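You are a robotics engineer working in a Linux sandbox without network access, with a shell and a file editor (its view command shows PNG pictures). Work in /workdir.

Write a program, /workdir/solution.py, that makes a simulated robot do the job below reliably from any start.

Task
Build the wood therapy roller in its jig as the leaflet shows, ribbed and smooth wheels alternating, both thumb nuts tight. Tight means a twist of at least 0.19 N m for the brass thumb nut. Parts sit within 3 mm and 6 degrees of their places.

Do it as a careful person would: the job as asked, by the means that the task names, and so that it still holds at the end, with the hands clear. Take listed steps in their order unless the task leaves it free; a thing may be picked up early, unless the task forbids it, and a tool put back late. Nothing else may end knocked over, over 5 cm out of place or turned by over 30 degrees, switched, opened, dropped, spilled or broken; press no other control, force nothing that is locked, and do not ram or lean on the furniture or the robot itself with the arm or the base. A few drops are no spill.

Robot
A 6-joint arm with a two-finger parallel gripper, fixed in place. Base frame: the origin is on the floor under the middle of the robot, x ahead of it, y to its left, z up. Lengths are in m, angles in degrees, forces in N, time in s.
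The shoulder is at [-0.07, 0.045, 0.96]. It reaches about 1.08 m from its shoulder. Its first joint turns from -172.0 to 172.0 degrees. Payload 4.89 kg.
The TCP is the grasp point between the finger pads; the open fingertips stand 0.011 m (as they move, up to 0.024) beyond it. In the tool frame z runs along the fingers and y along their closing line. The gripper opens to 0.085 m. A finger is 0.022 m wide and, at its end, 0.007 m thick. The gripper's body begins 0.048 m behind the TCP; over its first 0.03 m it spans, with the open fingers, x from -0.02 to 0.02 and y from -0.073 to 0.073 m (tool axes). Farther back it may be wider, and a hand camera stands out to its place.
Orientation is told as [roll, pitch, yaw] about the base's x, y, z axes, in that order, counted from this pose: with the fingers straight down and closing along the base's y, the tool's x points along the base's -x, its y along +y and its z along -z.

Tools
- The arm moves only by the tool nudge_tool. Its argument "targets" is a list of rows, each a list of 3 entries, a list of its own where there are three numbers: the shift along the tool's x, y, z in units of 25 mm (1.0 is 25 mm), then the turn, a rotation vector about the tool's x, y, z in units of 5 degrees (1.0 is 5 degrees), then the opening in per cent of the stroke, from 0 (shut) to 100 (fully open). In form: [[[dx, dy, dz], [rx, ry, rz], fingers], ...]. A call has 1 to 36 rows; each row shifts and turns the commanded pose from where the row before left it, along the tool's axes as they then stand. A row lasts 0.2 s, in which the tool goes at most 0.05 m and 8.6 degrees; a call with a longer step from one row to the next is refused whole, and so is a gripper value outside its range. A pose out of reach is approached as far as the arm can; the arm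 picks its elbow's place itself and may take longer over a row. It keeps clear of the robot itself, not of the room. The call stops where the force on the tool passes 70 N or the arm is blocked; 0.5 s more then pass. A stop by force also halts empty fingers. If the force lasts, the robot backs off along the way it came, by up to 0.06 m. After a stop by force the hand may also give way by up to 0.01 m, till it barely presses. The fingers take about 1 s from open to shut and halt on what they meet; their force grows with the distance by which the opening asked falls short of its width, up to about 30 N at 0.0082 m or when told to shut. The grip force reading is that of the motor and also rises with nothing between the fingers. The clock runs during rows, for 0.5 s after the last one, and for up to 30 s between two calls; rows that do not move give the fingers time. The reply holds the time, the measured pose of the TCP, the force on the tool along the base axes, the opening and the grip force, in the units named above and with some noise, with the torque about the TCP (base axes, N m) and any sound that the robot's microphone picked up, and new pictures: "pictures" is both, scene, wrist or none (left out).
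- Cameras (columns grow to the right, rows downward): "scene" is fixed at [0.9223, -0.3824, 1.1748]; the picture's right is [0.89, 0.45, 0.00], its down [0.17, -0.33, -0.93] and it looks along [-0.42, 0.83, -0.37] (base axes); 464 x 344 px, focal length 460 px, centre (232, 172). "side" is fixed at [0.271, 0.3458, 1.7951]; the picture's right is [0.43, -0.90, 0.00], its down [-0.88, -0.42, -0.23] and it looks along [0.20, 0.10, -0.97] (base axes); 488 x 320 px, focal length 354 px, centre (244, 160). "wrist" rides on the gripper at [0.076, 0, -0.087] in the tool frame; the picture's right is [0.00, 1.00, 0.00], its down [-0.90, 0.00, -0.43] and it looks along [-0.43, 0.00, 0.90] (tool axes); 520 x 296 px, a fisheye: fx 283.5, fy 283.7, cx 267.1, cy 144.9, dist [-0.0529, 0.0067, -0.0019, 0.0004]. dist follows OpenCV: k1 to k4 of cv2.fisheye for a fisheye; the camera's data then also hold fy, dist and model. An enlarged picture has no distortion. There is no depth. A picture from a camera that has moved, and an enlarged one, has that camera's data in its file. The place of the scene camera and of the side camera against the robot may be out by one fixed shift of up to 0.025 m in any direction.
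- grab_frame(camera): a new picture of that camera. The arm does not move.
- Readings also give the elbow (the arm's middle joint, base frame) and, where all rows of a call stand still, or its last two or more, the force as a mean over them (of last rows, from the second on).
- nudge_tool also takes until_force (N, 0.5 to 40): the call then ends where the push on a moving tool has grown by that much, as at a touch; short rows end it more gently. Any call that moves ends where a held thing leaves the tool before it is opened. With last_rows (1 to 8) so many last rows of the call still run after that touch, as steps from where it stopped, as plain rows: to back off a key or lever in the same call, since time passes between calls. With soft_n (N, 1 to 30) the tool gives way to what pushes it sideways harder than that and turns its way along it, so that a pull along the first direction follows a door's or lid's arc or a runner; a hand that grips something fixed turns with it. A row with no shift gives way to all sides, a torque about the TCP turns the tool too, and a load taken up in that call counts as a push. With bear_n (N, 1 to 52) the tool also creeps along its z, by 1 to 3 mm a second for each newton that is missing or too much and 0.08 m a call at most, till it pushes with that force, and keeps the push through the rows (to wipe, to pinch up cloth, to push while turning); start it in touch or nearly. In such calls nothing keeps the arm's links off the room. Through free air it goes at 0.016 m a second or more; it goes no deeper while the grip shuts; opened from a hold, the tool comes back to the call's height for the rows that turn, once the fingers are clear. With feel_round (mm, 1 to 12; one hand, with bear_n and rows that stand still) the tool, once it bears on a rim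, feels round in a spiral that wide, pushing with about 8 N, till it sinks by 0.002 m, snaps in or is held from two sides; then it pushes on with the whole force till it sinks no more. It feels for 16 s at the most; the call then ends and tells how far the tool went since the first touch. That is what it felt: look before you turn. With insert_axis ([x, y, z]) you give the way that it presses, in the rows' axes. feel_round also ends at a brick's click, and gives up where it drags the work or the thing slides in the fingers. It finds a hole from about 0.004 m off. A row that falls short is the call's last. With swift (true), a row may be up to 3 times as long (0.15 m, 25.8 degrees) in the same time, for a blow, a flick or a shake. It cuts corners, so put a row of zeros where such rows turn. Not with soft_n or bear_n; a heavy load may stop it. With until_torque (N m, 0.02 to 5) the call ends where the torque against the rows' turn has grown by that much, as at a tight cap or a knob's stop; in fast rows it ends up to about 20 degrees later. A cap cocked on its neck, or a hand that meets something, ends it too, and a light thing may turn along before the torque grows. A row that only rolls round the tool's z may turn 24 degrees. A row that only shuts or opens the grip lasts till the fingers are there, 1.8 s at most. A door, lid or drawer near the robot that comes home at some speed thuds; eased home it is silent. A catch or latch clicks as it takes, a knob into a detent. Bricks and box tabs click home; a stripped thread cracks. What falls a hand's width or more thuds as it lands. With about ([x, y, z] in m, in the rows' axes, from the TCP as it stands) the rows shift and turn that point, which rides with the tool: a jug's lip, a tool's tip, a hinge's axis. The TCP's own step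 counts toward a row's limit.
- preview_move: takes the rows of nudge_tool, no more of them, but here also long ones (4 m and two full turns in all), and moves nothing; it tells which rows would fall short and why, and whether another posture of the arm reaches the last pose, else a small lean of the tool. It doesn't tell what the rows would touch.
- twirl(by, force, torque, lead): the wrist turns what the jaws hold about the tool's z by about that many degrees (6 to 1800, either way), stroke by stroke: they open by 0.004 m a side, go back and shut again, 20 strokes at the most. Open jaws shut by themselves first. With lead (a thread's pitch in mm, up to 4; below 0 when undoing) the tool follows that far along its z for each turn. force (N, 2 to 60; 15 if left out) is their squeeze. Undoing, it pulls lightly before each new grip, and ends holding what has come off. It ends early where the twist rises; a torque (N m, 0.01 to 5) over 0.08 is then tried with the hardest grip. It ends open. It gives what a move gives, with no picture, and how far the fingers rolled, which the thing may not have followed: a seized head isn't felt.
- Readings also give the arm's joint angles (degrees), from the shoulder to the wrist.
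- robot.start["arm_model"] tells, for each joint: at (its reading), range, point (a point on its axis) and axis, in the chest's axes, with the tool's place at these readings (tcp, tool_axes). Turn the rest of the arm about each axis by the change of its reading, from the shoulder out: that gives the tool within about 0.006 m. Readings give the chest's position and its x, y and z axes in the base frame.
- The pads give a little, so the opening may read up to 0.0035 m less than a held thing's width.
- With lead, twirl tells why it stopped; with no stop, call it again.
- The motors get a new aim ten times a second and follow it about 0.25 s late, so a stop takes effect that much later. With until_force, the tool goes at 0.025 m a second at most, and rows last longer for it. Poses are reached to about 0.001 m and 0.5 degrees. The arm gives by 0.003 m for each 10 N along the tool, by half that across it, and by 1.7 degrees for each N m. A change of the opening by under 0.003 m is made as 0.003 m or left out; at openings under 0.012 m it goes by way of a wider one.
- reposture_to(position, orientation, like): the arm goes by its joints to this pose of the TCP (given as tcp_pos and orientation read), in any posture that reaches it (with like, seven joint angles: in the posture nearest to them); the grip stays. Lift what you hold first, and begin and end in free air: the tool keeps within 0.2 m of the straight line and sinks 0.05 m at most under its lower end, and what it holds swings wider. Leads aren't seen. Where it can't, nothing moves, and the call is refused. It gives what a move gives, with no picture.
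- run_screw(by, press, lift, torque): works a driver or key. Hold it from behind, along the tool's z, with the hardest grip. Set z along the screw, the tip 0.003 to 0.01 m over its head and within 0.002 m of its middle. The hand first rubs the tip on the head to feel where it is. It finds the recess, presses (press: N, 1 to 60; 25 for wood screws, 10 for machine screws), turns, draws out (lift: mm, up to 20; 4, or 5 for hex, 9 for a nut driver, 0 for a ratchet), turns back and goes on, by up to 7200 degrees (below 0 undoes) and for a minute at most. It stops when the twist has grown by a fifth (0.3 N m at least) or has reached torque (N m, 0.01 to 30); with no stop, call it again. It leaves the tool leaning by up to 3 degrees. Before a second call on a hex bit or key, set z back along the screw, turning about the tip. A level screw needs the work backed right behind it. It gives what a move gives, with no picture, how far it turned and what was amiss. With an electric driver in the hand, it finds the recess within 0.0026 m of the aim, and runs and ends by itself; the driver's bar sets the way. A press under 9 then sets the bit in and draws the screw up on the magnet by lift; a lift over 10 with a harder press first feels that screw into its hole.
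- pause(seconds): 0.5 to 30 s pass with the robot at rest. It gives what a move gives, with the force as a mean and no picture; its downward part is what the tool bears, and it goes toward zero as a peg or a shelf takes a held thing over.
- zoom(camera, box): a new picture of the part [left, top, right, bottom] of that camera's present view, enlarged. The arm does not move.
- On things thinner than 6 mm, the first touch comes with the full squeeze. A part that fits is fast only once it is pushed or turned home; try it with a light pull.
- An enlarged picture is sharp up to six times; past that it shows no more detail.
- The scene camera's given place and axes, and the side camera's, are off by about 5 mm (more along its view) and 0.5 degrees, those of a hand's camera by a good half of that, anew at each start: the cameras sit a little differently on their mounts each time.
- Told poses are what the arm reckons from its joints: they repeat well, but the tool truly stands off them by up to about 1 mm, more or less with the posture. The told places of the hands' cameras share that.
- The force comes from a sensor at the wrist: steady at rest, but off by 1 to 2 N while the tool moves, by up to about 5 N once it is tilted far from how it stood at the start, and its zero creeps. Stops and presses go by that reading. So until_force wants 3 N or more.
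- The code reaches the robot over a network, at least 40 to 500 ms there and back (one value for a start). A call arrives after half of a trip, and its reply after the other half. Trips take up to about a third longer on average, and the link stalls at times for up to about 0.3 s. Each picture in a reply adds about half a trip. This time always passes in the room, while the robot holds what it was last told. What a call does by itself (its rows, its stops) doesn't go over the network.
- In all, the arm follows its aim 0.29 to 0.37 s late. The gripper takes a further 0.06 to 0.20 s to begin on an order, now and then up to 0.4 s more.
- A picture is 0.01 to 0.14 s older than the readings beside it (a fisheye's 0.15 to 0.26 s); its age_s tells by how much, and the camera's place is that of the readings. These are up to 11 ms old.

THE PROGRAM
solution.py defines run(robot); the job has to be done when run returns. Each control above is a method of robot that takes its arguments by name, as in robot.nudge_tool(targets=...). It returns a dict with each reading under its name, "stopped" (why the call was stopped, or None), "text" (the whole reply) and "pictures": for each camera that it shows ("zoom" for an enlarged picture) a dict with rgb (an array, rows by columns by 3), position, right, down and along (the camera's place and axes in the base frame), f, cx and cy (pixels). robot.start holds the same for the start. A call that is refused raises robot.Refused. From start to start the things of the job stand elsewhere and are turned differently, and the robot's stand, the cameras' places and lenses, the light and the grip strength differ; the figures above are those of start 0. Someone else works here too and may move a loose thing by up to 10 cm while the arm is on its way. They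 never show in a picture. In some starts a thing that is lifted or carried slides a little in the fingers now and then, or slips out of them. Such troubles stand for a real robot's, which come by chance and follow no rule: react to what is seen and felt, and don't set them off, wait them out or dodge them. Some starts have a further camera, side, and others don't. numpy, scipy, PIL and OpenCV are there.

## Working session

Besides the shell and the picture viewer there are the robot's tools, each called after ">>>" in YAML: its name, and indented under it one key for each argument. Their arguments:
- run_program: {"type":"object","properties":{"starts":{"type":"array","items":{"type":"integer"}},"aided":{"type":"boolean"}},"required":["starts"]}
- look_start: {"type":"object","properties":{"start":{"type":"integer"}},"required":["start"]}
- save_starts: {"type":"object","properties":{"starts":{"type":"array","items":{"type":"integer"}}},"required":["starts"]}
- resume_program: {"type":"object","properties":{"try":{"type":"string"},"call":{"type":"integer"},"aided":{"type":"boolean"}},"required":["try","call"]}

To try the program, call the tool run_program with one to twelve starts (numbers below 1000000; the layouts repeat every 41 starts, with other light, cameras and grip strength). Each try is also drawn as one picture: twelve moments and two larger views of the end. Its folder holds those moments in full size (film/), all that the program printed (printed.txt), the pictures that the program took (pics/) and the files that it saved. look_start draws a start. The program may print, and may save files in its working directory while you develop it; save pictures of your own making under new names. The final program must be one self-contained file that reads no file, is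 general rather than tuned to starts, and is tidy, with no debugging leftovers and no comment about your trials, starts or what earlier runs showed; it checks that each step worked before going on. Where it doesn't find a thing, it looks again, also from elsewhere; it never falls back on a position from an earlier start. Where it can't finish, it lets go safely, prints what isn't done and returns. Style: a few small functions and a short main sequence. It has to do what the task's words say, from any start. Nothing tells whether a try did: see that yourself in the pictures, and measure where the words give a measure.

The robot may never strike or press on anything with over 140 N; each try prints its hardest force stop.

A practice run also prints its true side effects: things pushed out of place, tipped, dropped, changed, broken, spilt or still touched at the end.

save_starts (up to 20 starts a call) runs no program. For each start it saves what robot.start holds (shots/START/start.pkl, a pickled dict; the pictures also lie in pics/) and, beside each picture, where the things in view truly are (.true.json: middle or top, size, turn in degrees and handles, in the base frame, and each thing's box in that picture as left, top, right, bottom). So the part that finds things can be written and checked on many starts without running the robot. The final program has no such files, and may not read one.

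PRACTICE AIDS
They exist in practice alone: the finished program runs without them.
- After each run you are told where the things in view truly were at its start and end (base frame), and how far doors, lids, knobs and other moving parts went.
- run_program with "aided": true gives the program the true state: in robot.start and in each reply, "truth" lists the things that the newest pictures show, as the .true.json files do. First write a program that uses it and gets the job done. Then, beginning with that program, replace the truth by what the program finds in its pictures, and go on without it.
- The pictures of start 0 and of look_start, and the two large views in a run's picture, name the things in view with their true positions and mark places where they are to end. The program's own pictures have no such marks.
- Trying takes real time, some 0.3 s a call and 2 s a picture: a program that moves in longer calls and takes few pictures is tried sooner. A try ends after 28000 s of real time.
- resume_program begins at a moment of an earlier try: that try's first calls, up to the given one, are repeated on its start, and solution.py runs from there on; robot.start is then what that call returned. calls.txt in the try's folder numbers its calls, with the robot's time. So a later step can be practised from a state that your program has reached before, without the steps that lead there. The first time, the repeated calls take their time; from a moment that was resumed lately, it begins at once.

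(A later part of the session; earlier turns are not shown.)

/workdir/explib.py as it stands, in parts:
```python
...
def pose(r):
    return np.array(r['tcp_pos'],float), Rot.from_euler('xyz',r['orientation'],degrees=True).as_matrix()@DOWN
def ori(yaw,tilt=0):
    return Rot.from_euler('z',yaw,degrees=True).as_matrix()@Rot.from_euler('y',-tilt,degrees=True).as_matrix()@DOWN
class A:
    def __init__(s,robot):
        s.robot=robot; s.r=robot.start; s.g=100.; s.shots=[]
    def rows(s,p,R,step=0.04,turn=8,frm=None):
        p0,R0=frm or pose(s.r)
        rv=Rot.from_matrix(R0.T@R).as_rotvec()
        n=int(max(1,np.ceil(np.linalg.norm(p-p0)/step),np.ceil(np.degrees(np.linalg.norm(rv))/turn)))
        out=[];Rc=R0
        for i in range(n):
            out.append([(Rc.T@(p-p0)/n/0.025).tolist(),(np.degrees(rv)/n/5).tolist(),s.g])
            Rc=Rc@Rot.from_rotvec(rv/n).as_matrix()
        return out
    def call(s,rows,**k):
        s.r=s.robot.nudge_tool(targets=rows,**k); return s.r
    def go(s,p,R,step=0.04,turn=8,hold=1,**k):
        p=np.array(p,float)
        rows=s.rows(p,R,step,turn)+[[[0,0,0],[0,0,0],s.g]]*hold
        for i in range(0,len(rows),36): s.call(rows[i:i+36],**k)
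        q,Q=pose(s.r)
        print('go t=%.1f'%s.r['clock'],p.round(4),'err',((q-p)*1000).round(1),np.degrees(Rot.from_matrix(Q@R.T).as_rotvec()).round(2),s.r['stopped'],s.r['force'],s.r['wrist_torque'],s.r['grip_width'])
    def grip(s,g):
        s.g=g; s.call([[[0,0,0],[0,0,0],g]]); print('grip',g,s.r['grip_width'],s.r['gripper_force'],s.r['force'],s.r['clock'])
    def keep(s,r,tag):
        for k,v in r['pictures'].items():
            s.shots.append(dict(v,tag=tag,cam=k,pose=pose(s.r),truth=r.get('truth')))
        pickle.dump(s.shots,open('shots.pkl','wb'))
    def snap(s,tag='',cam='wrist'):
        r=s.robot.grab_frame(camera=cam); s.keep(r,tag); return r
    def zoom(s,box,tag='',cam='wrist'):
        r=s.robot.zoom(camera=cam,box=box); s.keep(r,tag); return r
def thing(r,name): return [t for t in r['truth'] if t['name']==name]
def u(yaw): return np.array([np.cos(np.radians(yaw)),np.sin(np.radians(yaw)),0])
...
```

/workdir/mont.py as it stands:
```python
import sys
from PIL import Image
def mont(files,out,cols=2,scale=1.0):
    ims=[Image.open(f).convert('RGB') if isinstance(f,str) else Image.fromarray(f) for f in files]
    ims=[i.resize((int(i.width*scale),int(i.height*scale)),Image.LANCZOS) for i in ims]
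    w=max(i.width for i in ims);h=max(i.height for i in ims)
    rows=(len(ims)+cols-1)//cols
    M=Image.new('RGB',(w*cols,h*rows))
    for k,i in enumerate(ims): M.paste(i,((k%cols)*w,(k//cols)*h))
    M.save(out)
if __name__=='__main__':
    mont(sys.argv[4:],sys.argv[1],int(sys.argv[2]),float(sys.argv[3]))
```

>>> run_program:
  starts: [0]
  aided: true

```text
start 0: the program ran to its end; ended at 44 s after 27 calls; force stops 0; side effects: none; picture: runs/003_start0/film.png
truly, at the start (base frame, m): roller jig middle [0.635, 0.461, 0.751], turned 172.0 degrees; roller frame middle [0.747, 0.26, 0.805], turned 42.0 degrees; side bar middle [0.791, 0.212, 0.751], turned 42.0 degrees; ribbed pale wheel middle [0.37, 0.624, 0.754], turned -45.0 degrees; smooth dark wheel middle [0.265, 0.624, 0.754], turned -45.0 degrees; ribbed pale wheel middle [0.422, 0.781, 0.754], turned -45.0 degrees; smooth dark wheel middle [0.422, 0.677, 0.754], turned -45.0 degrees; ribbed pale wheel middle [0.37, 0.52, 0.754], turned -45.0 degrees; smooth dark wheel middle [0.536, 0.81, 0.75], turned 72.0 degrees; ribbed pale wheel middle [0.317, 0.572, 0.754], turned -45.0 degrees; smooth dark wheel middle [0.37, 0.729, 0.754], turned -45.0 degrees; ribbed pale wheel middle [0.474, 0.624, 0.754], turned -45.0 degrees; smooth dark wheel middle [0.306, 0.685, 0.754], turned 31.0 degrees; ribbed pale wheel middle [0.474, 0.729, 0.754], turned -45.0 degrees; smooth dark wheel middle [0.422, 0.572, 0.754], turned -45.0 degrees; brass thumb nut middle [0.798, 0.143, 0.751], turned -48.0 degrees
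truly, at the end (base frame, m): roller jig middle [0.635, 0.461, 0.751], turned 172.0 degrees; roller frame middle [0.747, 0.26, 0.805], turned 42.0 degrees; side bar middle [0.791, 0.212, 0.751], turned 42.0 degrees; ribbed pale wheel middle [0.37, 0.624, 0.754], turned -45.0 degrees; smooth dark wheel middle [0.265, 0.624, 0.754], turned -45.0 degrees; ribbed pale wheel middle [0.422, 0.781, 0.754], turned -45.0 degrees; smooth dark wheel middle [0.422, 0.677, 0.754], turned -45.0 degrees; ribbed pale wheel middle [0.37, 0.52, 0.754], turned -45.0 degrees; smooth dark wheel middle [0.536, 0.81, 0.75], turned 72.0 degrees; ribbed pale wheel middle [0.317, 0.572, 0.754], turned -45.0 degrees; smooth dark wheel middle [0.37, 0.729, 0.754], turned -45.0 degrees; ribbed pale wheel middle [0.474, 0.624, 0.754], turned -45.0 degrees; smooth dark wheel middle [0.306, 0.685, 0.754], turned 31.0 degrees; ribbed pale wheel middle [0.474, 0.729, 0.754], turned -45.0 degrees; smooth dark wheel middle [0.422, 0.572, 0.754], turned -45.0 degrees; brass thumb nut middle [0.798, 0.143, 0.751], turned -48.0 degrees
go t=3.0 [0.45 0.35 1.08] err [ 0.4 -0.3  0.4] [ 0.2 -0.1  0. ] None [-0.2, 0.1, -0.5] [-0.04, -0.04, -0.02] 0.0853
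clock: 3.0
tcp_pos: [0.4504, 0.3497, 1.0804]
orientation: [0.1, -0.2, 38.0]
force: [-0.2, 0.1, -0.5]
wrist_torque: [-0.04, -0.04, -0.02]
grip_width: 0.0853
gripper_force: 0.1
joint angles: [27.0, 2.6, 0.0, 96.6, 99.3, 89.9, -11.0]
elbow: [0.0741, 0.0149, 1.385]
joints allow a turn about the tool's z of: [180.0, -160.0]
chest position: [0.0002, 0.0, 0.9599]
chest axes: [[1.0, -0.0001, 0.0], [0.0001, 1.0, 0.0], [0.0, 0.0, 1.0]]
dict_keys(['stopped', 'text', 'taken', 'truth', 'pictures']) taken
go t=6.0 [0.6152 0.4638 0.911 ] err [-0.6 -0.2 -1.7] [-0.3   0.04  0.2 ] None [-0.5, -0.3, 0.3] [0.02, -0.09, 0.0] 0.0853
{'position': array([0.5384, 0.4747, 0.9966]), 'right': array([ 0.1356,  0.9908, -0.0047]), 'down': array([ 0.8937, -0.1203,  0.4324]), 'along': array([ 0.4278, -0.0628, -0.9017]), 'f': 466.8, 'cx': 252.8, 'cy': 383.3, 'age_s': 0.25}
go t=10.6 [0.6322 0.4412 0.911 ] err [-0.2 -0.4 -0.6] [-0.03 -0.2  -0.  ] None [-1.0, 0.4, 0.0] [-0.07, -0.15, -0.01] 0.0853
{'position': array([0.6204, 0.3651, 0.9977]), 'right': array([-0.99  ,  0.1409, -0.0042]), 'down': array([0.1255, 0.8939, 0.4304]), 'along': array([ 0.0644,  0.4256, -0.9027]), 'f': 466.8, 'cx': 252.8, 'cy': 383.3, 'age_s': 0.251}
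go t=17.3 [0.6378 0.4808 0.911 ] err [ 0.1  1.1 -0.5] [ 0.01  0.1  -0.4 ] None [-0.3, -0.2, 0.0] [0.03, -0.06, -0.01] 0.0853
{'position': array([0.6498, 0.5577, 0.9976]), 'right': array([ 9.894e-01, -1.452e-01, -6.000e-04]), 'down': array([-0.1309, -0.8936,  0.4294]), 'along': array([-0.0629, -0.4249, -0.9031]), 'f': 466.8, 'cx': 252.8, 'cy': 383.3, 'age_s': 0.245}
go t=23.2 [0.747 0.26  0.965] err [ 0.4 -1.  -1. ] [0.22 0.06 0.  ] None [-0.3, 0.1, 0.7] [-0.01, -0.04, -0.03] 0.0853
go t=27.8 [0.7671 0.2377 0.935 ] err [-0.3  1.1  0.7] [-0.49  0.1   0.2 ] None [0.3, 0.3, -0.1] [-0.06, 0.05, 0.0] 0.0853
go t=31.4 [0.7269 0.2823 0.935 ] err [ 27.6 -28.9   0.7] [-4.000e-02 -7.800e-01 -1.271e+02] None [0.3, 0.0, 0.1] [-0.02, 0.03, -0.03] 0.0853
go t=33.6 [0.8111 0.1897 0.901 ] err [-56.6  63.8  34.7] [-4.000e-02 -7.800e-01 -1.267e+02] None [0.2, 0.0, 0.1] [-0.02, 0.03, -0.03] 0.0853
go t=39.5 [0.6 0.4 1. ] err [ 0.4  0.7 -0.7] [-0.2  0.1 -0.3] None [0.0, 0.2, -0.1] [-0.02, -0.03, -0.03] 0.0853
go t=42.4 [0.37  0.624 0.87 ] err [-1.1 -0.9 -0.5] [ 0.21 -0.21  0.2 ] None [-0.3, -0.1, 0.0] [0.03, -0.06, -0.02] 0.0853
```

```bash
cd /workdir; ls runs/003_start0 runs/003_start0/pics; cat runs/003_start0/calls.txt | cut -c1-200 | head -30; P=runs/003_start0/pics; python3 mont.py tmp/a.png 3 1.25 $(ls $P/*.png | grep -v 000_)
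```

```text
runs/003_start0:
calls.txt
film
film.png
pics
printed.txt
shots.pkl
solution.py

runs/003_start0/pics:
000_scene.json
000_scene.png
000_side.json
000_side.png
000_wrist.json
000_wrist.png
002_wrist.json
002_wrist.png
005_wrist.json
005_wrist.png
006_zoom.json
006_zoom.png
008_wrist.json
008_wrist.png
009_zoom.json
009_zoom.png
013_wrist.json
013_wrist.png
014_zoom.json
014_zoom.png
017_wrist.json
017_wrist.png
018_zoom.json
018_zoom.png
020_wrist.json
020_wrist.png
021_zoom.json
021_zoom.png
024_wrist.json
024_wrist.png
025_zoom.json
025_zoom.png
027_wrist.json
027_wrist.png
029_zoom.json
029_zoom.png
033_wrist.json
033_wrist.png
034_zoom.json
034_zoom.png
1 3.0 s nudge_tool
2 3.3 s grab_frame
3 6.0 s nudge_tool
4 6.4 s grab_frame
5 6.9 s zoom
6 10.6 s nudge_tool
7 10.9 s grab_frame
8 11.4 s zoom
9 17.3 s nudge_tool
10 17.7 s grab_frame
11 18.3 s zoom
12 23.2 s nudge_tool
13 23.5 s grab_frame
14 24.0 s zoom
15 27.8 s nudge_tool
16 28.1 s grab_frame
17 28.7 s zoom
18 31.4 s nudge_tool
19 31.8 s grab_frame
20 32.3 s zoom
21 33.6 s nudge_tool
22 33.9 s grab_frame
23 34.4 s zoom
24 39.5 s nudge_tool
25 42.4 s nudge_tool
26 42.8 s grab_frame
27 43.4 s zoom
```

View /workdir/tmp/a.png

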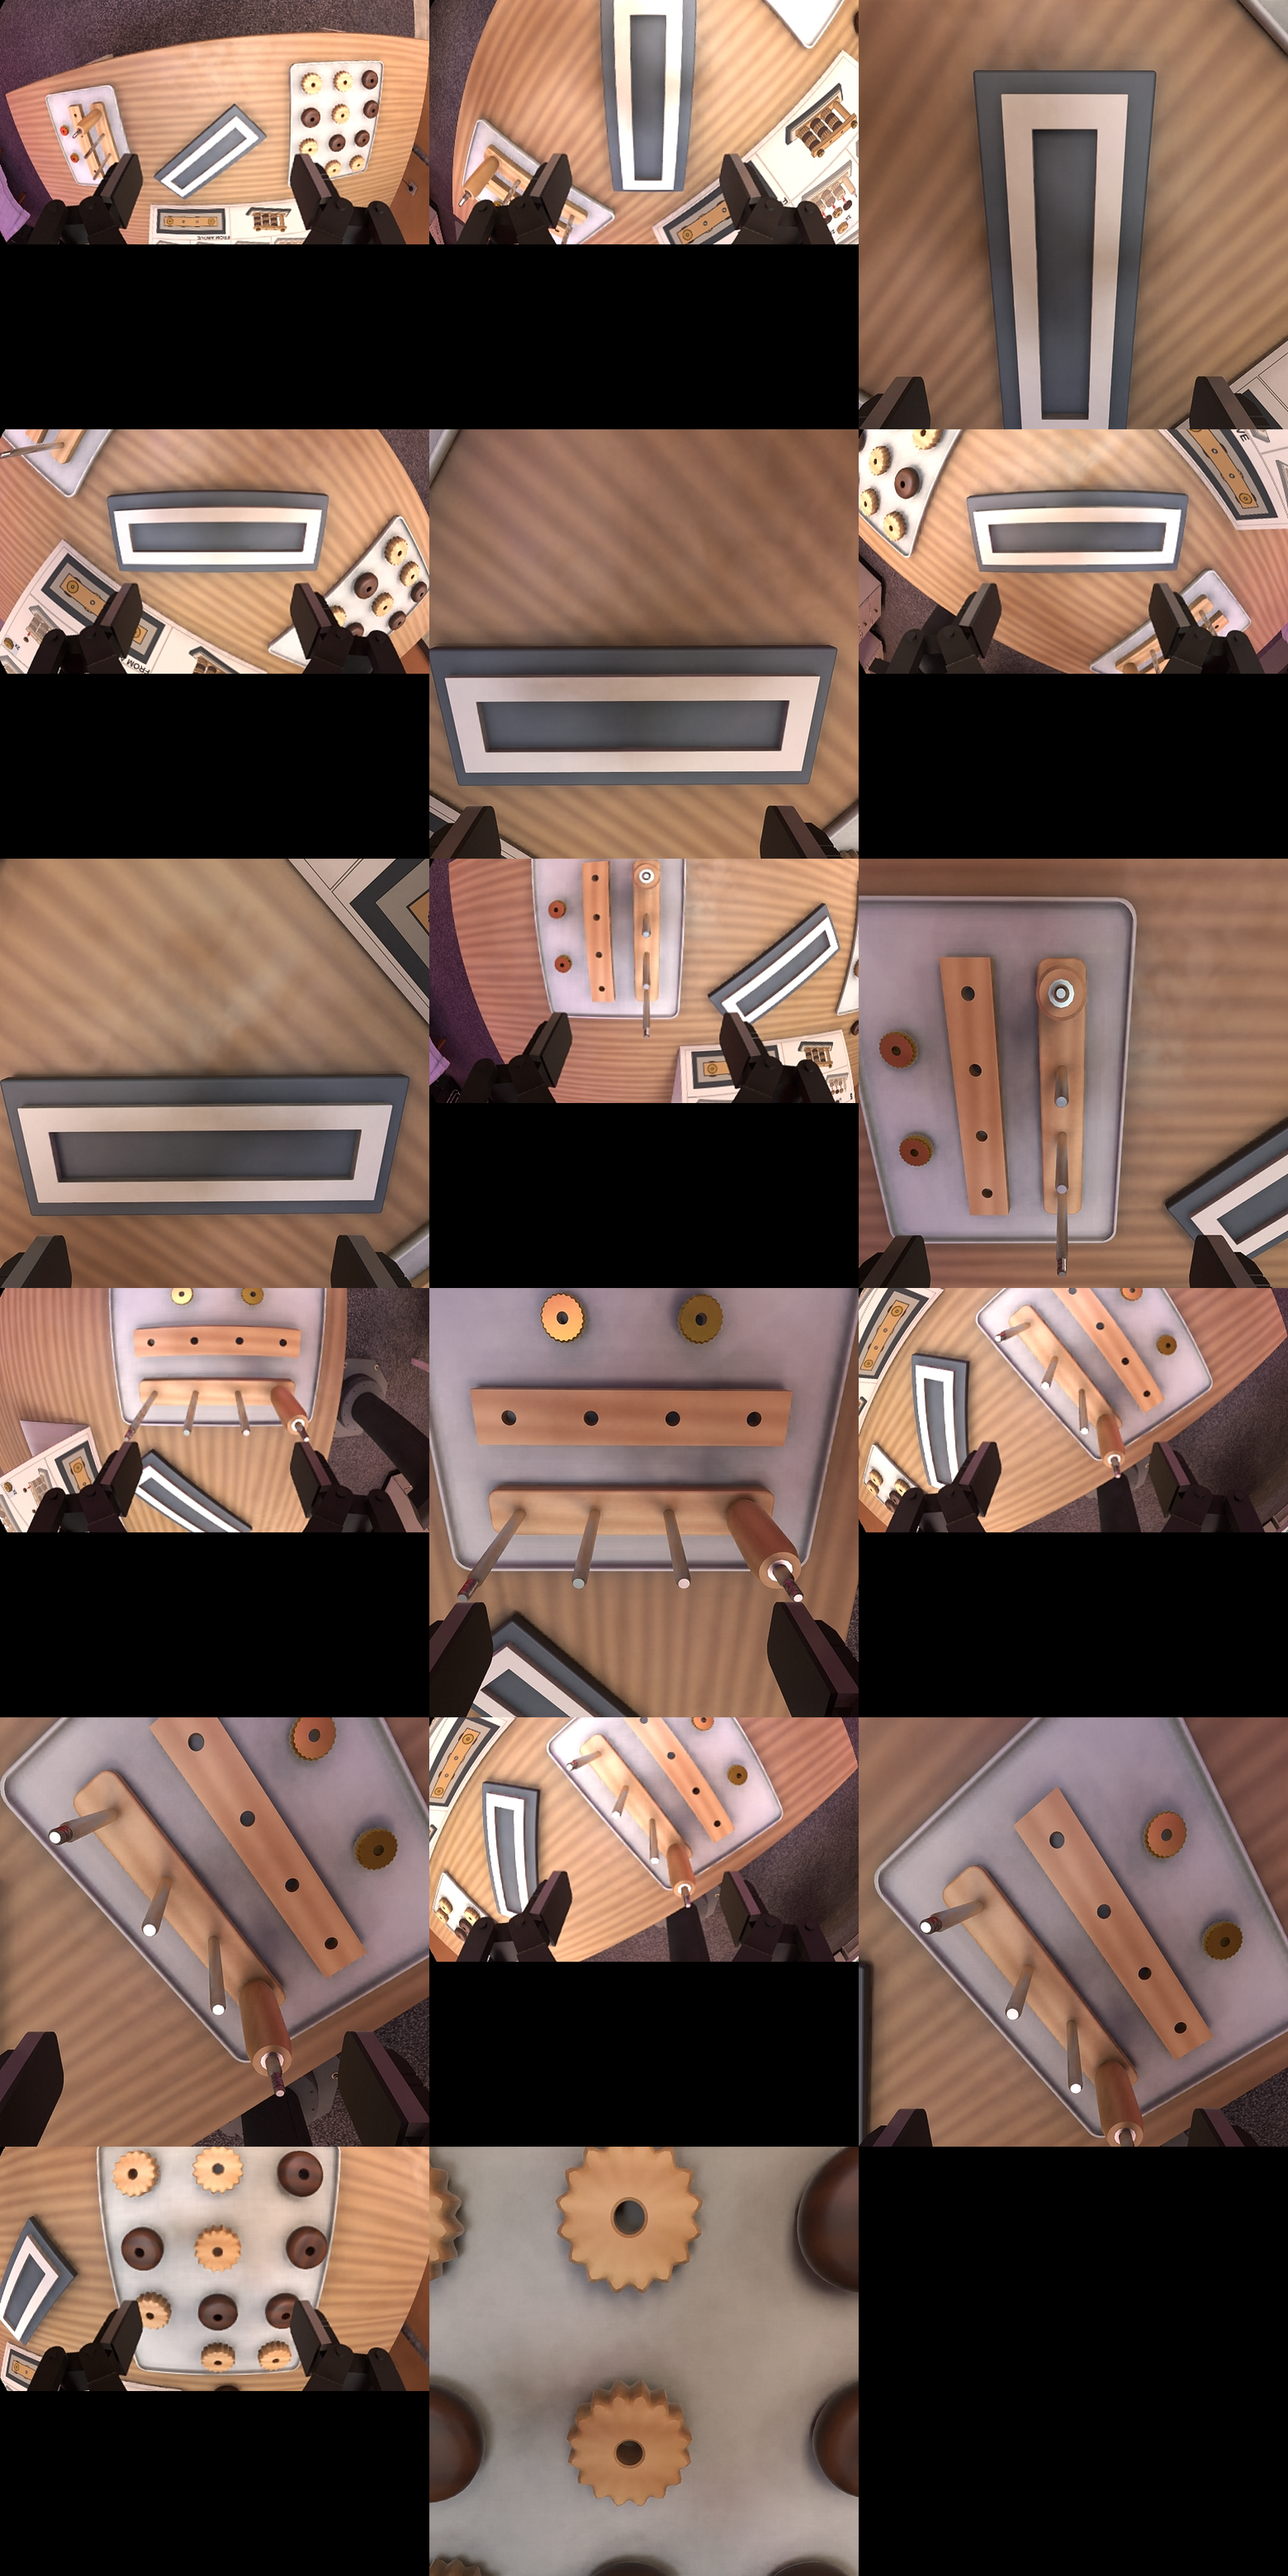

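```bash
cd /workdir; cat > vis.py <<'E'
import numpy as np, cv2, pickle
def axes(p): return np.array([p['right'],p['down'],p['along']],float)
def proj(p,X):
    X=np.asarray(X,float); c=(X-p['position'])@axes(p).T
    if p.get('model')=='fisheye':
        r=np.hypot(c[...,0],c[...,1]); t=np.arctan2(r,c[...,2]); k=p['dist']
        d=t*(1+k[0]*t**2+k[1]*t**4+k[2]*t**6+k[3]*t**8)/np.maximum(r,1e-9)
        return np.stack([p['f']*c[...,0]*d+p['cx'],p['fy']*c[...,1]*d+p['cy']],-1)
    return np.stack([p['f']*c[...,0]/c[...,2]+p['cx'],p['f']*c[...,1]/c[...,2]+p['cy']],-1)
def ortho(p,c,yaw,w,h,res,off=0.0):
    a=np.radians(yaw); U=np.array([np.cos(a),np.sin(a),0]);V=np.array([np.sin(a),-np.cos(a),0])
    xs=np.arange(-w/2,w/2+1e-9,res);ys=np.arange(-h/2,h/2+1e-9,res)
    X=np.array(c)+xs[None,:,None]*U+ys[:,None,None]*V
    q=(proj(p,X)-off).astype(np.float32)
    return cv2.remap(p['rgb'],q[...,0],q[...,1],cv2.INTER_CUBIC)
E
python3 - <<'E'
from vis import *; from mont import mont
S=pickle.load(open('runs/003_start0/shots.pkl','rb'))
for i,s in enumerate(S): print(i,s['tag'],s['rgb'].shape,s['f'],s['cx'],s['cy'], np.round((s['position']-s['pose'][0])@s['pose'][1],4))
ims=[ortho(S[i],[0.635,0.461,0.763],172,0.28,0.12,0.0004) for i in (2,4,6)]
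ims+=[ortho(S[i],[0.791,0.212,0.758],42,0.28,0.12,0.0004) for i in (8,10,12)]
mont(ims,'tmp/a.png',2,1)
import json
p=json.load(open('runs/002_start0/pics/005_zoom.json'))
E
```

```text
0 survey (296, 520, 3) 283.5 267.1 144.9 [ 0.0768  0.0007 -0.0867]
1 jig (296, 520, 3) 283.5 267.1 144.9 [ 0.077   0.0003 -0.0872]
2 jigz (520, 520, 3) 466.8 252.8 383.3 [ 0.077   0.0002 -0.0873]
3 jig (296, 520, 3) 283.5 267.1 144.9 [ 0.0767  0.0006 -0.0873]
4 jigz (520, 520, 3) 466.8 252.8 383.3 [ 0.0766  0.0006 -0.0873]
5 jig (296, 520, 3) 283.5 267.1 144.9 [ 0.0767  0.0005 -0.0871]
6 jigz (520, 520, 3) 466.8 252.8 383.3 [ 0.0767  0.0005 -0.0871]
7 frame (296, 520, 3) 283.5 267.1 144.9 [ 0.0766  0.001  -0.087 ]
8 framez (520, 520, 3) 466.8 252.8 383.3 [ 0.0766  0.001  -0.087 ]
9 frame (296, 520, 3) 283.5 267.1 144.9 [ 0.0769  0.0004 -0.0871]
10 framez (520, 520, 3) 494.0 252.8 303.7 [ 0.077   0.0005 -0.0871]
11 frame (296, 520, 3) 283.5 267.1 144.9 [ 0.0768  0.0008 -0.0872]
12 framez (520, 520, 3) 494.0 252.8 303.7 [ 0.0768  0.0008 -0.0871]
13 bar (296, 520, 3) 283.5 267.1 144.9 [ 0.0768  0.0005 -0.087 ]
14 barz (520, 520, 3) 458.4 252.8 402.5 [ 0.0768  0.0005 -0.087 ]
15 wheels (296, 520, 3) 283.5 267.1 144.9 [ 0.0767  0.0005 -0.0873]
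16 wz (520, 520, 3) 742.0 250.6 415.4 [ 0.0766  0.0004 -0.0874]
```

View /workdir/tmp/a.png

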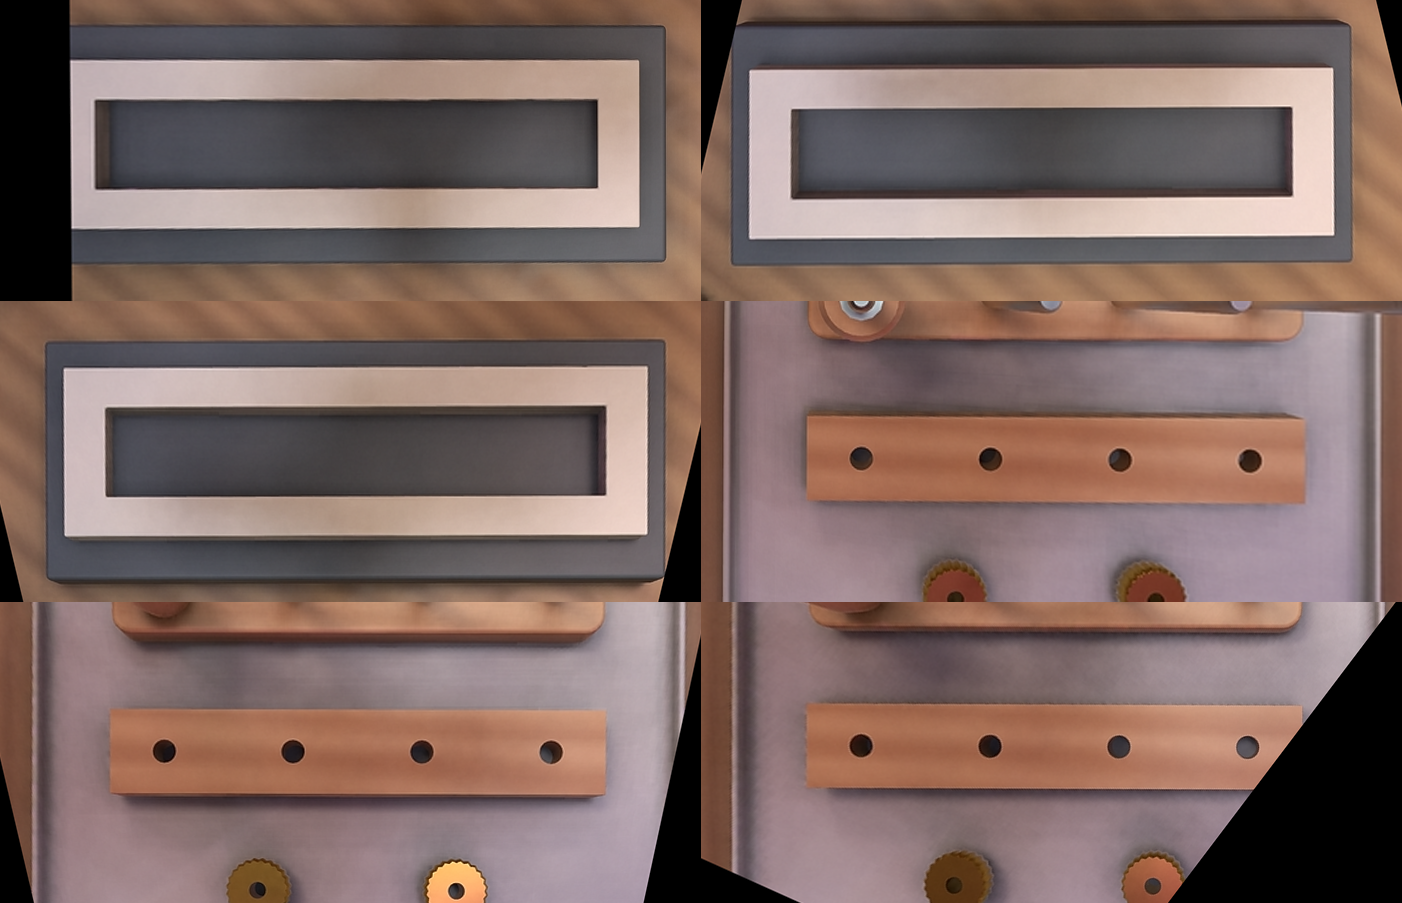

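```bash
cd /workdir; cat > m1.py <<'E'
def run(robot):
    a=A(robot); s=robot.start
    def show(tag,p,R):
        q,Q=pose(a.r); print(tag,'%.1f'%a.r['clock'],((q-p)*1000).round(1),np.degrees(Rot.from_matrix(Q@R.T).as_rotvec()).round(2),a.r['force'])
    z=[[[0,0,0],[0,0,0],100]]
    for p,yaw in (([0.635,0.461,0.9],0),([0.75,0.3,0.95],60),([0.4,0.6,0.9],45)):
        p=np.array(p);R=ori(yaw)
        a.go(p,R,hold=0)
        for i in range(3): a.call(z); show('zero',p,R)
        a.r=robot.pause(seconds=1); show('pause',p,R)
        for i in range(3):
            a.go(p,R,hold=0)
        a.r=robot.pause(seconds=1); show('pause',p,R)
        for i in range(5):
            a.call([[[0.0003/0.025,0,0],[0,0,0],100]]); show('x0.3',p,R)
        for i in range(3):
            a.call([[[0,0,0],[0,0.2/5,0],100]]); show('ry0.2',p,R)
        for i in range(3):
            a.call([[[0,0,0.2],[0,0,0],100]]); show('z5',p,R)
        a.call([[[0,0,0.1],[0,0,0],100]]*8,until_force=5); show('z20',p,R)
    print(robot.preview_move(targets=[[[0,0,0],[0,0,10],100]]))
    print(robot.preview_move(targets=[[[-30,0,0],[0,0,0],100]]))
    print(a.r)
E
cat explib.py m1.py > solution.py
```

```text
(no output)
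```

>>> run_program:
  starts: [0]

```text
start 0: the program ran to its end; ended at 89 s after 65 calls; force stops 0; side effects: none; picture: runs/004_start0/film.png
truly, at the start (base frame, m): roller jig middle [0.635, 0.461, 0.751], turned 172.0 degrees; roller frame middle [0.747, 0.26, 0.805], turned 42.0 degrees; side bar middle [0.791, 0.212, 0.751], turned 42.0 degrees; ribbed pale wheel middle [0.37, 0.624, 0.754], turned -45.0 degrees; smooth dark wheel middle [0.265, 0.624, 0.754], turned -45.0 degrees; ribbed pale wheel middle [0.422, 0.781, 0.754], turned -45.0 degrees; smooth dark wheel middle [0.422, 0.677, 0.754], turned -45.0 degrees; ribbed pale wheel middle [0.37, 0.52, 0.754], turned -45.0 degrees; smooth dark wheel middle [0.536, 0.81, 0.75], turned 72.0 degrees; ribbed pale wheel middle [0.317, 0.572, 0.754], turned -45.0 degrees; smooth dark wheel middle [0.37, 0.729, 0.754], turned -45.0 degrees; ribbed pale wheel middle [0.474, 0.624, 0.754], turned -45.0 degrees; smooth dark wheel middle [0.306, 0.685, 0.754], turned 31.0 degrees; ribbed pale wheel middle [0.474, 0.729, 0.754], turned -45.0 degrees; smooth dark wheel middle [0.422, 0.572, 0.754], turned -45.0 degrees; brass thumb nut middle [0.798, 0.143, 0.751], turned -48.0 degrees
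truly, at the end (base frame, m): roller jig middle [0.635, 0.461, 0.751], turned 172.0 degrees; roller frame middle [0.747, 0.26, 0.805], turned 42.0 degrees; side bar middle [0.791, 0.212, 0.751], turned 42.0 degrees; ribbed pale wheel middle [0.37, 0.624, 0.754], turned -45.0 degrees; smooth dark wheel middle [0.265, 0.624, 0.754], turned -45.0 degrees; ribbed pale wheel middle [0.422, 0.781, 0.754], turned -45.0 degrees; smooth dark wheel middle [0.422, 0.677, 0.754], turned -45.0 degrees; ribbed pale wheel middle [0.37, 0.52, 0.754], turned -45.0 degrees; smooth dark wheel middle [0.536, 0.81, 0.75], turned 72.0 degrees; ribbed pale wheel middle [0.317, 0.572, 0.754], turned -45.0 degrees; smooth dark wheel middle [0.37, 0.729, 0.754], turned -45.0 degrees; ribbed pale wheel middle [0.474, 0.624, 0.754], turned -45.0 degrees; smooth dark wheel middle [0.306, 0.685, 0.754], turned 31.0 degrees; ribbed pale wheel middle [0.474, 0.729, 0.754], turned -45.0 degrees; smooth dark wheel middle [0.422, 0.572, 0.754], turned -45.0 degrees; brass thumb nut middle [0.798, 0.143, 0.751], turned -48.0 degrees
[-0.04, -0.07, -0.03] 0.0853
go t=70.5 [0.4 0.6 0.9] err [ 0.2 -0.1  0.6] [-0.07 -0.07  0.1 ] None [-0.6, 0.3, -0.6] [-0.05, -0.11, -0.03] 0.0853
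go t=71.6 [0.4 0.6 0.9] err [-0.4 -0.7  0. ] [-0.07 -0.07  0.1 ] None [0.1, -0.2, -0.5] [0.04, -0.02, -0.03] 0.0853
pause 73.5 [-0.4 -0.7  0. ] [-0.07 -0.07  0.1 ] [0.1, 0.1, -0.7]
x0.3 74.6 [-0.4 -0.7  0. ] [-0.07 -0.07  0.1 ] [0.2, 0.3, -0.8]
x0.3 75.8 [-0.4 -0.7  0. ] [-0.07 -0.07  0.1 ] [0.2, 0.2, -0.6]
x0.3 76.9 [-0.4 -0.7  0. ] [-0.07 -0.07  0.1 ] [0.1, 0.1, -0.7]
x0.3 78.0 [-1.4 -1.  -0.4] [-0.07 -0.07  0.1 ] [-0.2, 0.2, -0.9]
x0.3 79.1 [-1.4 -1.  -0.5] [-0.07 -0.07  0.1 ] [-0.2, 0.2, -0.7]
ry0.2 80.3 [-1.4 -1.  -0.5] [-0.07 -0.07  0.1 ] [-0.3, -0.1, -0.6]
ry0.2 81.4 [-1.3 -1.  -0.6] [-0.28  0.43 -0.4 ] [0.1, -0.3, -0.4]
ry0.2 82.5 [-1.3 -1.  -0.5] [-0.35  0.35 -0.4 ] [0.3, -0.2, -0.6]
z5 83.7 [-1.5 -0.9 -5.5] [-0.35  0.35 -0.4 ] [0.2, 0.5, 0.5]
z5 84.8 [-1.3 -0.8 -9.7] [-0.35  0.35 -0.4 ] [-0.3, -0.2, -0.3]
z5 85.9 [ -1.5  -0.8 -14.9] [-0.35  0.35 -0.4 ] [-0.1, 0.4, 0.2]
z20 88.5 [ -1.9  -1.1 -34.8] [-0.35  0.35 -0.4 ] [-0.5, 0.2, 0.0]
{'stopped': None, 'text': 'every row is in reach', 'every row is in reach': '', 'pictures': {}}
{'stopped': None, 'text': 'would fall short: row 1 (row 1: joint 3 at its end (1 is at the shoulder); short by 0.519 m and 0.0 degrees; no clear posture reaches the last pose from here)', 'would fall short': 'row 1 (row 1: joint 3 at its end (1 is at the shoulder); short by 0.519 m and 0.0 degrees; no clear posture reaches the last pose from here)', 'pictures': {}}
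{'stopped': None, 'text': "clock: 88.5\ntcp_pos: [0.3981, 0.5989, 0.8652]\norientation: [0.0, 0.5, 44.6]\nforce: [-0.5, 0.2, 0.0]\nwrist_torque: [-0.02, -0.08, -0.01]\ngrip_width: 0.0853\ngripper_force: 0.1\njoint angles: [49.3, 34.5, 0.0, 86.5, 120.5, 89.9, 4.7]\nelbow: [0.212, 0.1871, 1.31]\njoints allow a turn about the tool's z of: [170.0, -180.0]\nchest position: [0.0001, 0.0, 0.9599]\nchest axes: [[1.0, 0.0, 0.0], [0.0, 1.0, 0.0], [0.0, 0.0, 1.0]]", 'clock': 88.5, 'tcp_pos': [0.3981, 0.5989, 0.8652], 'orientation': [0.0, 0.5, 44.6], 'force': [-0.5, 0.2, 0.0], 'wrist_torque': [-0.02, -0.08, -0.01], 'grip_width': 0.0853, 'gripper_force': 0.1, 'joint angles': [49.3, 34.5, 0.0, 86.5, 120.5, 89.9, 4.7], 'elbow': [0.212, 0.1871, 1.31], "joints allow a turn about the tool's z of": [170.0, -180.0], 'chest position': [0.0001, 0.0, 0.9599], 'chest axes': [[1.0, 0.0, 0.0], [0.0, 1.0, 0.0], [0.0, 0.0, 1.0]], 'pictures': {}}
```

```bash
cd /workdir; cut -c1-900 runs/004_start0/printed.txt
```

```text
go t=3.9 [0.635 0.461 0.9  ] err [ 0.7 -0.3 -0.9] [0. 0. 0.] None [-0.3, 0.2, -0.1] [-0.04, -0.07, -0.03] 0.0853
zero 5.1 [ 0.4 -0.4 -0.5] [ 0.  -0.1  0. ] [-0.4, 0.4, -0.1]
zero 6.2 [ 0.4 -0.4 -0.5] [ 0.  -0.1  0. ] [-0.1, 0.4, 0.0]
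zero 7.3 [ 0.4 -0.4 -0.5] [ 0.  -0.1  0. ] [-0.4, 0.2, 0.1]
pause 9.2 [ 0.4 -0.4 -0.5] [ 0.  -0.1  0. ] [-0.2, 0.5, 0.0]
go t=10.4 [0.635 0.461 0.9  ] err [0.1 0.8 0.3] [ 0.  -0.1  0. ] None [-0.5, 0.3, -0.3] [-0.05, -0.11, -0.04] 0.0853
go t=11.5 [0.635 0.461 0.9  ] err [-0.1 -0.6 -0.5] [-0.2  0.4  0. ] None [0.0, 0.6, -0.2] [-0.07, -0.02, -0.02] 0.0853
go t=12.7 [0.635 0.461 0.9  ] err [0.  0.5 0.5] [ 0.  -0.1  0. ] None [-0.1, 0.4, -0.2] [-0.06, -0.03, -0.01] 0.0853
pause 14.5 [0.  0.4 0.3] [ 0.  -0.1  0. ] [-0.1, 0.6, -0.1]
x0.3 15.6 [0.  0.4 0.3] [ 0.  -0.1  0. ] [-0.2, 0.2, -0.1]
x0.3 16.7 [-1.1  0.   0.2] [ 0.  -0.1  0. ] [0.1, 0.5, -0.3]
x0.3 17.9 [-1.   0.   0.3] [ 0.  -0.1  0. ] [-0.1, 0.2, -0.2]
x0.3 19.0 [-1.   0.   0.3] [ 0.  -0.1  0. ] [-0.2, 0.5, -0.5]
x0.3 20.2 [-1.   0.   0.3] [ 0.  -0.1  0. ] [-0.1, 0.4, 0.0]
ry0.2 21.3 [-1.   0.   0.3] [ 0.  -0.1  0. ] [-0.2, 0.4, -0.3]
ry0.2 22.5 [-1.   0.   0.3] [ 0.  -0.1  0. ] [-0.1, 0.5, -0.2]
ry0.2 23.6 [-1.6 -0.2  0.4] [ 0.2  0.6 -0. ] [0.1, -0.3, -0.1]
z5 24.7 [-1.8 -0.3 -4.8] [ 0.2  0.6 -0. ] [-0.7, 0.2, 0.0]
z5 25.9 [ -1.5  -0.3 -10.1] [ 0.2  0.6 -0. ] [-0.3, -0.1, 0.2]
z5 27.1 [ -1.3  -0.1 -15.3] [ 0.2  0.6 -0. ] [-1.0, 0.2, -0.1]
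z20 29.6 [ -1.4   0.1 -34.7] [ 0.2  0.6 -0. ] [-0.4, -0.1, 0.4]
go t=32.3 [0.75 0.3  0.95] err [-0.2  0.3  0.3] [-0.19 -0.12  0.1 ] None [0.0, 0.1, 0.4] [0.0, -0.02, 0.0] 0.0853
zero 33.4 [-0.4  0.2 -0.4] [-0.32 -0.16  0.1 ] [-0.3, 0.0, -0.1]
zero 34.5 [-0.4  0.2 -0.4] [-0.32 -0.16  0.1 ] [-0.3, 0.1, 0.0]
zero 35.7 [-0.4  0.2 -0.3] [-0.32 -0.16  0.1 ] [-0.4, 0.1, -0.2]
pause 37.5 [-0.4  0.2 -0.4] [-0.32 -0.16  0.1 ] [-0.4, 0.1, -0.1]
go t=38.7 [0.75 0.3  0.95] err [-0.4  0.4  0.7] [0.19 0.12 0.1 ] None [-0.3, -0.2, -0.2] [0.04, -0.07, -0.04] 0.0853
go t=39.8 [0.75 0.3  0.95] err [ 0.  -0.7 -0.3] [0.19 0.12 0.1 ] None [-0.1, 0.3, -0.2] [-0.04, -0.05, -0.01] 0.0853
go t=40.9 [0.75 0.3  0.95] err [ 0.7  0.5 -0.2] [-0.32 -0.16 -0.5 ] None [0.1, 0.1, 0.2] [-0.02, 0.0, -0.02] 0.0853
pause 42.8 [ 0.6  0.6 -0.2] [-0.32 -0.16 -0.4 ] [-0.1, -0.1, 0.0]
x0.3 43.9 [ 0.6  0.6 -0.2] [-0.32 -0.16 -0.4 ] [-0.4, -0.1, 0.1]
x0.3 45.0 [-0.2  0.4 -0.2] [-0.32 -0.16 -0.4 ] [-0.1, 0.5, 0.0]
x0.3 46.2 [ 0.  -0.7 -0.5] [-0.32 -0.16 -0.4 ] [-0.5, 0.5, -0.3]
x0.3 47.4 [ 0.  -0.7 -0.5] [-0.32 -0.16 -0.4 ] [-0.5, 0.4, -0.2]
x0.3 48.5 [ 0.  -0.7 -0.5] [-0.32 -0.16 -0.4 ] [-0.4, 0.2, -0.4]
ry0.2 49.7 [ 0.  -0.6 -0.5] [-0.32 -0.16 -0.4 ] [-0.4, 0.2, -0.1]
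ry0.2 50.8 [ 0.  -0.7 -0.5] [-0.32 -0.16 -0.4 ] [-0.4, 0.3, 0.0]
ry0.2 51.9 [-0.9 -1.1 -0.3] [-0.52  0.3  -0.4 ] [-0.6, 0.5, 0.0]
z5 53.1 [-0.9 -0.9 -4.6] [-0.52  0.3  -0.4 ] [-0.1, 0.1, -0.1]
z5 54.2 [-0.9 -1.  -9.7] [-0.52  0.3  -0.4 ] [-0.2, -0.2, 0.2]
z5 55.4 [ -0.8  -1.2 -14.8] [-0.52  0.3  -0.4 ] [-0.2, 0.3, 0.4]
z20 57.9 [ -0.5  -1.1 -34.7] [-0.52  0.3  -0.4 ] [-0.1, 0.1, 0.0]
go t=62.1 [0.4 0.6 0.9] err [-0.1 -1.4 -1.9] [-0.07 -0.07  0.1 ] None [-0.3, 0.3, -0.3] [-0.05, -0.07, -0.02] 0.0853
zero 64.1 [-0.6 -0.6 -2.2] [-0.07 -0.07  0.1 ] [0.2, 0.7, -0.5]
zero 65.2 [-0.6 -0.6 -2.2] [-0.07 -0.07  0.1 ] [0.2, 0.6, -0.8]
zero 66.4 [-0.6 -0.6 -2.3] [-0.07 -0.07  0.1 ] [0.0, 0.6, -0.3]
pause 68.2 [-0.6 -0.6 -2.2] [-0.07 -0.07  0.1 ] [0.1, 0.6, -0.2]
go t=69.3 [0.4 0.6 0.9] err [ 0.3 -0.2 -0.2] [-0.07 -0.07  0.1 ] None [-0.3, 0.2, -0.1] [-0.04, -0.07, -0.03] 0.0853
go t=70.5 [0.4 0.6 0.9] err [ 0.2 -0.1  0.6] [-0.07 -0.07  0.1 ] None [-0.6, 0.3, -0.6] [-0.05, -0.11, -0.03] 0.0853
go t=71.6 [0.4 0.6 0.9] err [-0.4 -0.7  0. ] [-0.07 -0.07  0.1 ] None [0.1, -0.2, -0.5] [0.04, -0.02, -0.03] 0.0853
pause 73.5 [-0.4 -0.7  0. ] [-0.07 -0.07  0.1 ] [0.1, 0.1, -0.7]
x0.3 74.6 [-0.4 -0.7  0. ] [-0.07 -0.07  0.1 ] [0.2, 0.3, -0.8]
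x0.3 75.8 [-0.4 -0.7  0. ] [-0.07 -0.07  0.1 ] [0.2, 0.2, -0.6]
x0.3 76.9 [-0.4 -0.7  0. ] [-0.07 -0.07  0.1 ] [0.1, 0.1, -0.7]
x0.3 78.0 [-1.4 -1.  -0.4] [-0.07 -0.07  0.1 ] [-0.2, 0.2, -0.9]
x0.3 79.1 [-1.4 -1.  -0.5] [-0.07 -0.07  0.1 ] [-0.2, 0.2, -0.7]
ry0.2 80.3 [-1.4 -1.  -0.5] [-0.07 -0.07  0.1 ] [-0.3, -0.1, -0.6]
ry0.2 81.4 [-1.3 -1.  -0.6] [-0.28  0.43 -0.4 ] [0.1, -0.3, -0.4]
ry0.2 82.5 [-1.3 -1.  -0.5] [-0.35  0.35 -0.4 ] [0.3, -0.2, -0.6]
z5 83.7 [-1.5 -0.9 -5.5] [-0.35  0.35 -0.4 ] [0.2, 0.5, 0.5]
z5 84.8 [-1.3 -0.8 -9.7] [-0.35  0.35 -0.4 ] [-0.3, -0.2, -0.3]
z5 85.9 [ -1.5  -0.8 -14.9] [-0.35  0.35 -0.4 ] [-0.1, 0.4, 0.2]
z20 88.5 [ -1.9  -1.1 -34.8] [-0.35  0.35 -0.4 ] [-0.5, 0.2, 0.0]
{'stopped': None, 'text': 'every row is in reach', 'every row is in reach': '', 'pictures': {}}
{'stopped': None, 'text': 'would fall short: row 1 (row 1: joint 3 at its end (1 is at the shoulder); short by 0.519 m and 0.0 degrees; no clear posture reaches the last pose from here)', 'would fall short': 'row 1 (row 1: joint 3 at its end (1 is at the shoulder); short by 0.519 m and 0.0 degrees; no clear posture reaches the last pose from here)', 'pictures': {}}
{'stopped': None, 'text': "clock: 88.5\ntcp_pos: [0.3981, 0.5989, 0.8652]\norientation: [0.0, 0.5, 44.6]\nforce: [-0.5, 0.2, 0.0]\nwrist_torque: [-0.02, -0.08, -0.01]\ngrip_width: 0.0853\ngripper_force: 0.1\njoint angles: [49.3, 34.5, 0.0, 86.5, 120.5, 89.9, 4.7]\nelbow: [0.212, 0.1871, 1.31]\njoints allow a turn about the tool's z of: [170.0, -180.0]\nchest position: [0.0001, 0.0, 0.9599]\nchest axes: [[1.0, 0.0, 0.0], [0.0, 1.0, 0.0], [0.0, 0.0, 1.0]]", 'clock': 88.5, 'tcp_pos': [0.3981, 0.5989, 0.8652], 'orientation': [0.0, 0.5, 44.6], 'force': [-0.5, 0.2, 0.0], 'wrist_torque': [-0.02, -0.08, -0.01], 'grip_width':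 0.0853, 'gripper_force': 0.1, 'joint angles': [49.3, 34.5, 0.0, 86.5, 120.5, 89.9, 4.7], 'elbow': [0.212, 0.1871, 1.31], "joints allow a turn about the tool's z of": [170.0, -180.0], 'chest position': [0.0001, 0.0, 0.9599], 'chest axes': [[1.0, 0.0, 0.0], [0.0, 1.0, 0.0], [0
```

```bash
cd /workdir; python3 - <<'E'
s=open('explib.py').read()
s=s.replace("s.g=100.; s.shots=[]","s.g=100.; s.shots=[]; s.cmd=pose(s.r)")
s=s.replace("p0,R0=frm or pose(s.r)","p0,R0=frm or s.cmd")
s=s.replace("""        for i in range(0,len(rows),36): s.call(rows[i:i+36],**k)
        q,Q=pose(s.r)""","""        for i in range(0,len(rows),36):
            s.call(rows[i:i+36],**k)
            if s.r['stopped']: break
        q,Q=pose(s.r)
        s.cmd=(q,Q) if s.r['stopped'] or np.linalg.norm(q-p)>0.006 or 'bear_n' in k or 'soft_n' in k else (p,R)""")
s=s.replace("        pickle.dump(s.shots,open('shots.pkl','wb'))\n","    def save(s): pickle.dump(s.shots,open('shots.pkl','wb'))\n")
s+='''
    
def zoom_at(a,X,rad,tag):
    p,R=pose(a.r); c=(np.array(X)-p)@R-[0.076,0,-0.087]
    c=np.array([[0,1,0],[-.902,0,-.431],[-.431,0,.902]])@c
    t=np.arctan2(np.hypot(c[0],c[1]),c[2]); q=283.5*t*(1-.053*t*t)*c[:2]/np.hypot(c[0],c[1])+[267,145]
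    h=283.5*rad/np.linalg.norm(c)
    box=[int(max(0,q[0]-h)),int(max(0,q[1]-h)),int(min(520,q[0]+h)),int(min(296,q[1]+h))]
    return a.zoom(box,tag)
'''
open('explib.py','w').write(s)
E
cat > m1.py <<'E'
def near(y,ref,per=180): return (y-ref+per/2)%per-per/2+ref
def run(robot):
    a=A(robot); s=robot.start
    for az in (35,15,55):
        a.go(0.66*u(az)+[0.06,0,1.08],ori(az)); r=a.snap('survey')
        if az==35: T=r
    jig=thing(T,'roller jig')[0]; fr=thing(T,'roller frame')[0]; bar=thing(T,'side bar')[0]
    c=np.array(jig['centre']); c[2]=0.763; y0=near(jig['yaw'],35)
    for yaw,h,b in ((y0,0.17,0.0),(y0+90,0.13,0.01),(y0-90,0.13,0.01)):
        a.go(c-b*u(yaw)+h*Z,ori(yaw)); zoom_at(a,c,0.125,'jig')
    c=np.array(fr['centre']); y=fr['yaw']
    a.go([*c[:2],0.98]-0.03*u(y),ori(y)); zoom_at(a,c,0.12,'frame')
    a.go([*c[:2],0.96]-0.04*u(y),ori(y-70)); zoom_at(a,c,0.12,'frame')
    c=np.array(bar['centre'])
    a.go([*c[:2],0.93]-0.03*u(y),ori(y)); zoom_at(a,c,0.12,'bar')
    c=c+0.056*u(y-90)
    a.go([*c[:2],0.92]-0.03*u(y),ori(y)); zoom_at(a,c,0.07,'nuts')
    a.go([0.6,0.4,1.0],ori(38))
    ws=[t for t in a.snap('mid')['truth'] if 'wheel' in t['name']]
    ws.sort(key=lambda t:t['centre'][2])
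    for w in (ws[0],ws[-1]):
        c=np.array(w['centre']); a.go([*c[:2],0.87],ori(45)); zoom_at(a,c,0.06,'wheel')
    a.save()
E
cat explib.py m1.py > solution.py
```

```text
(no output)
```

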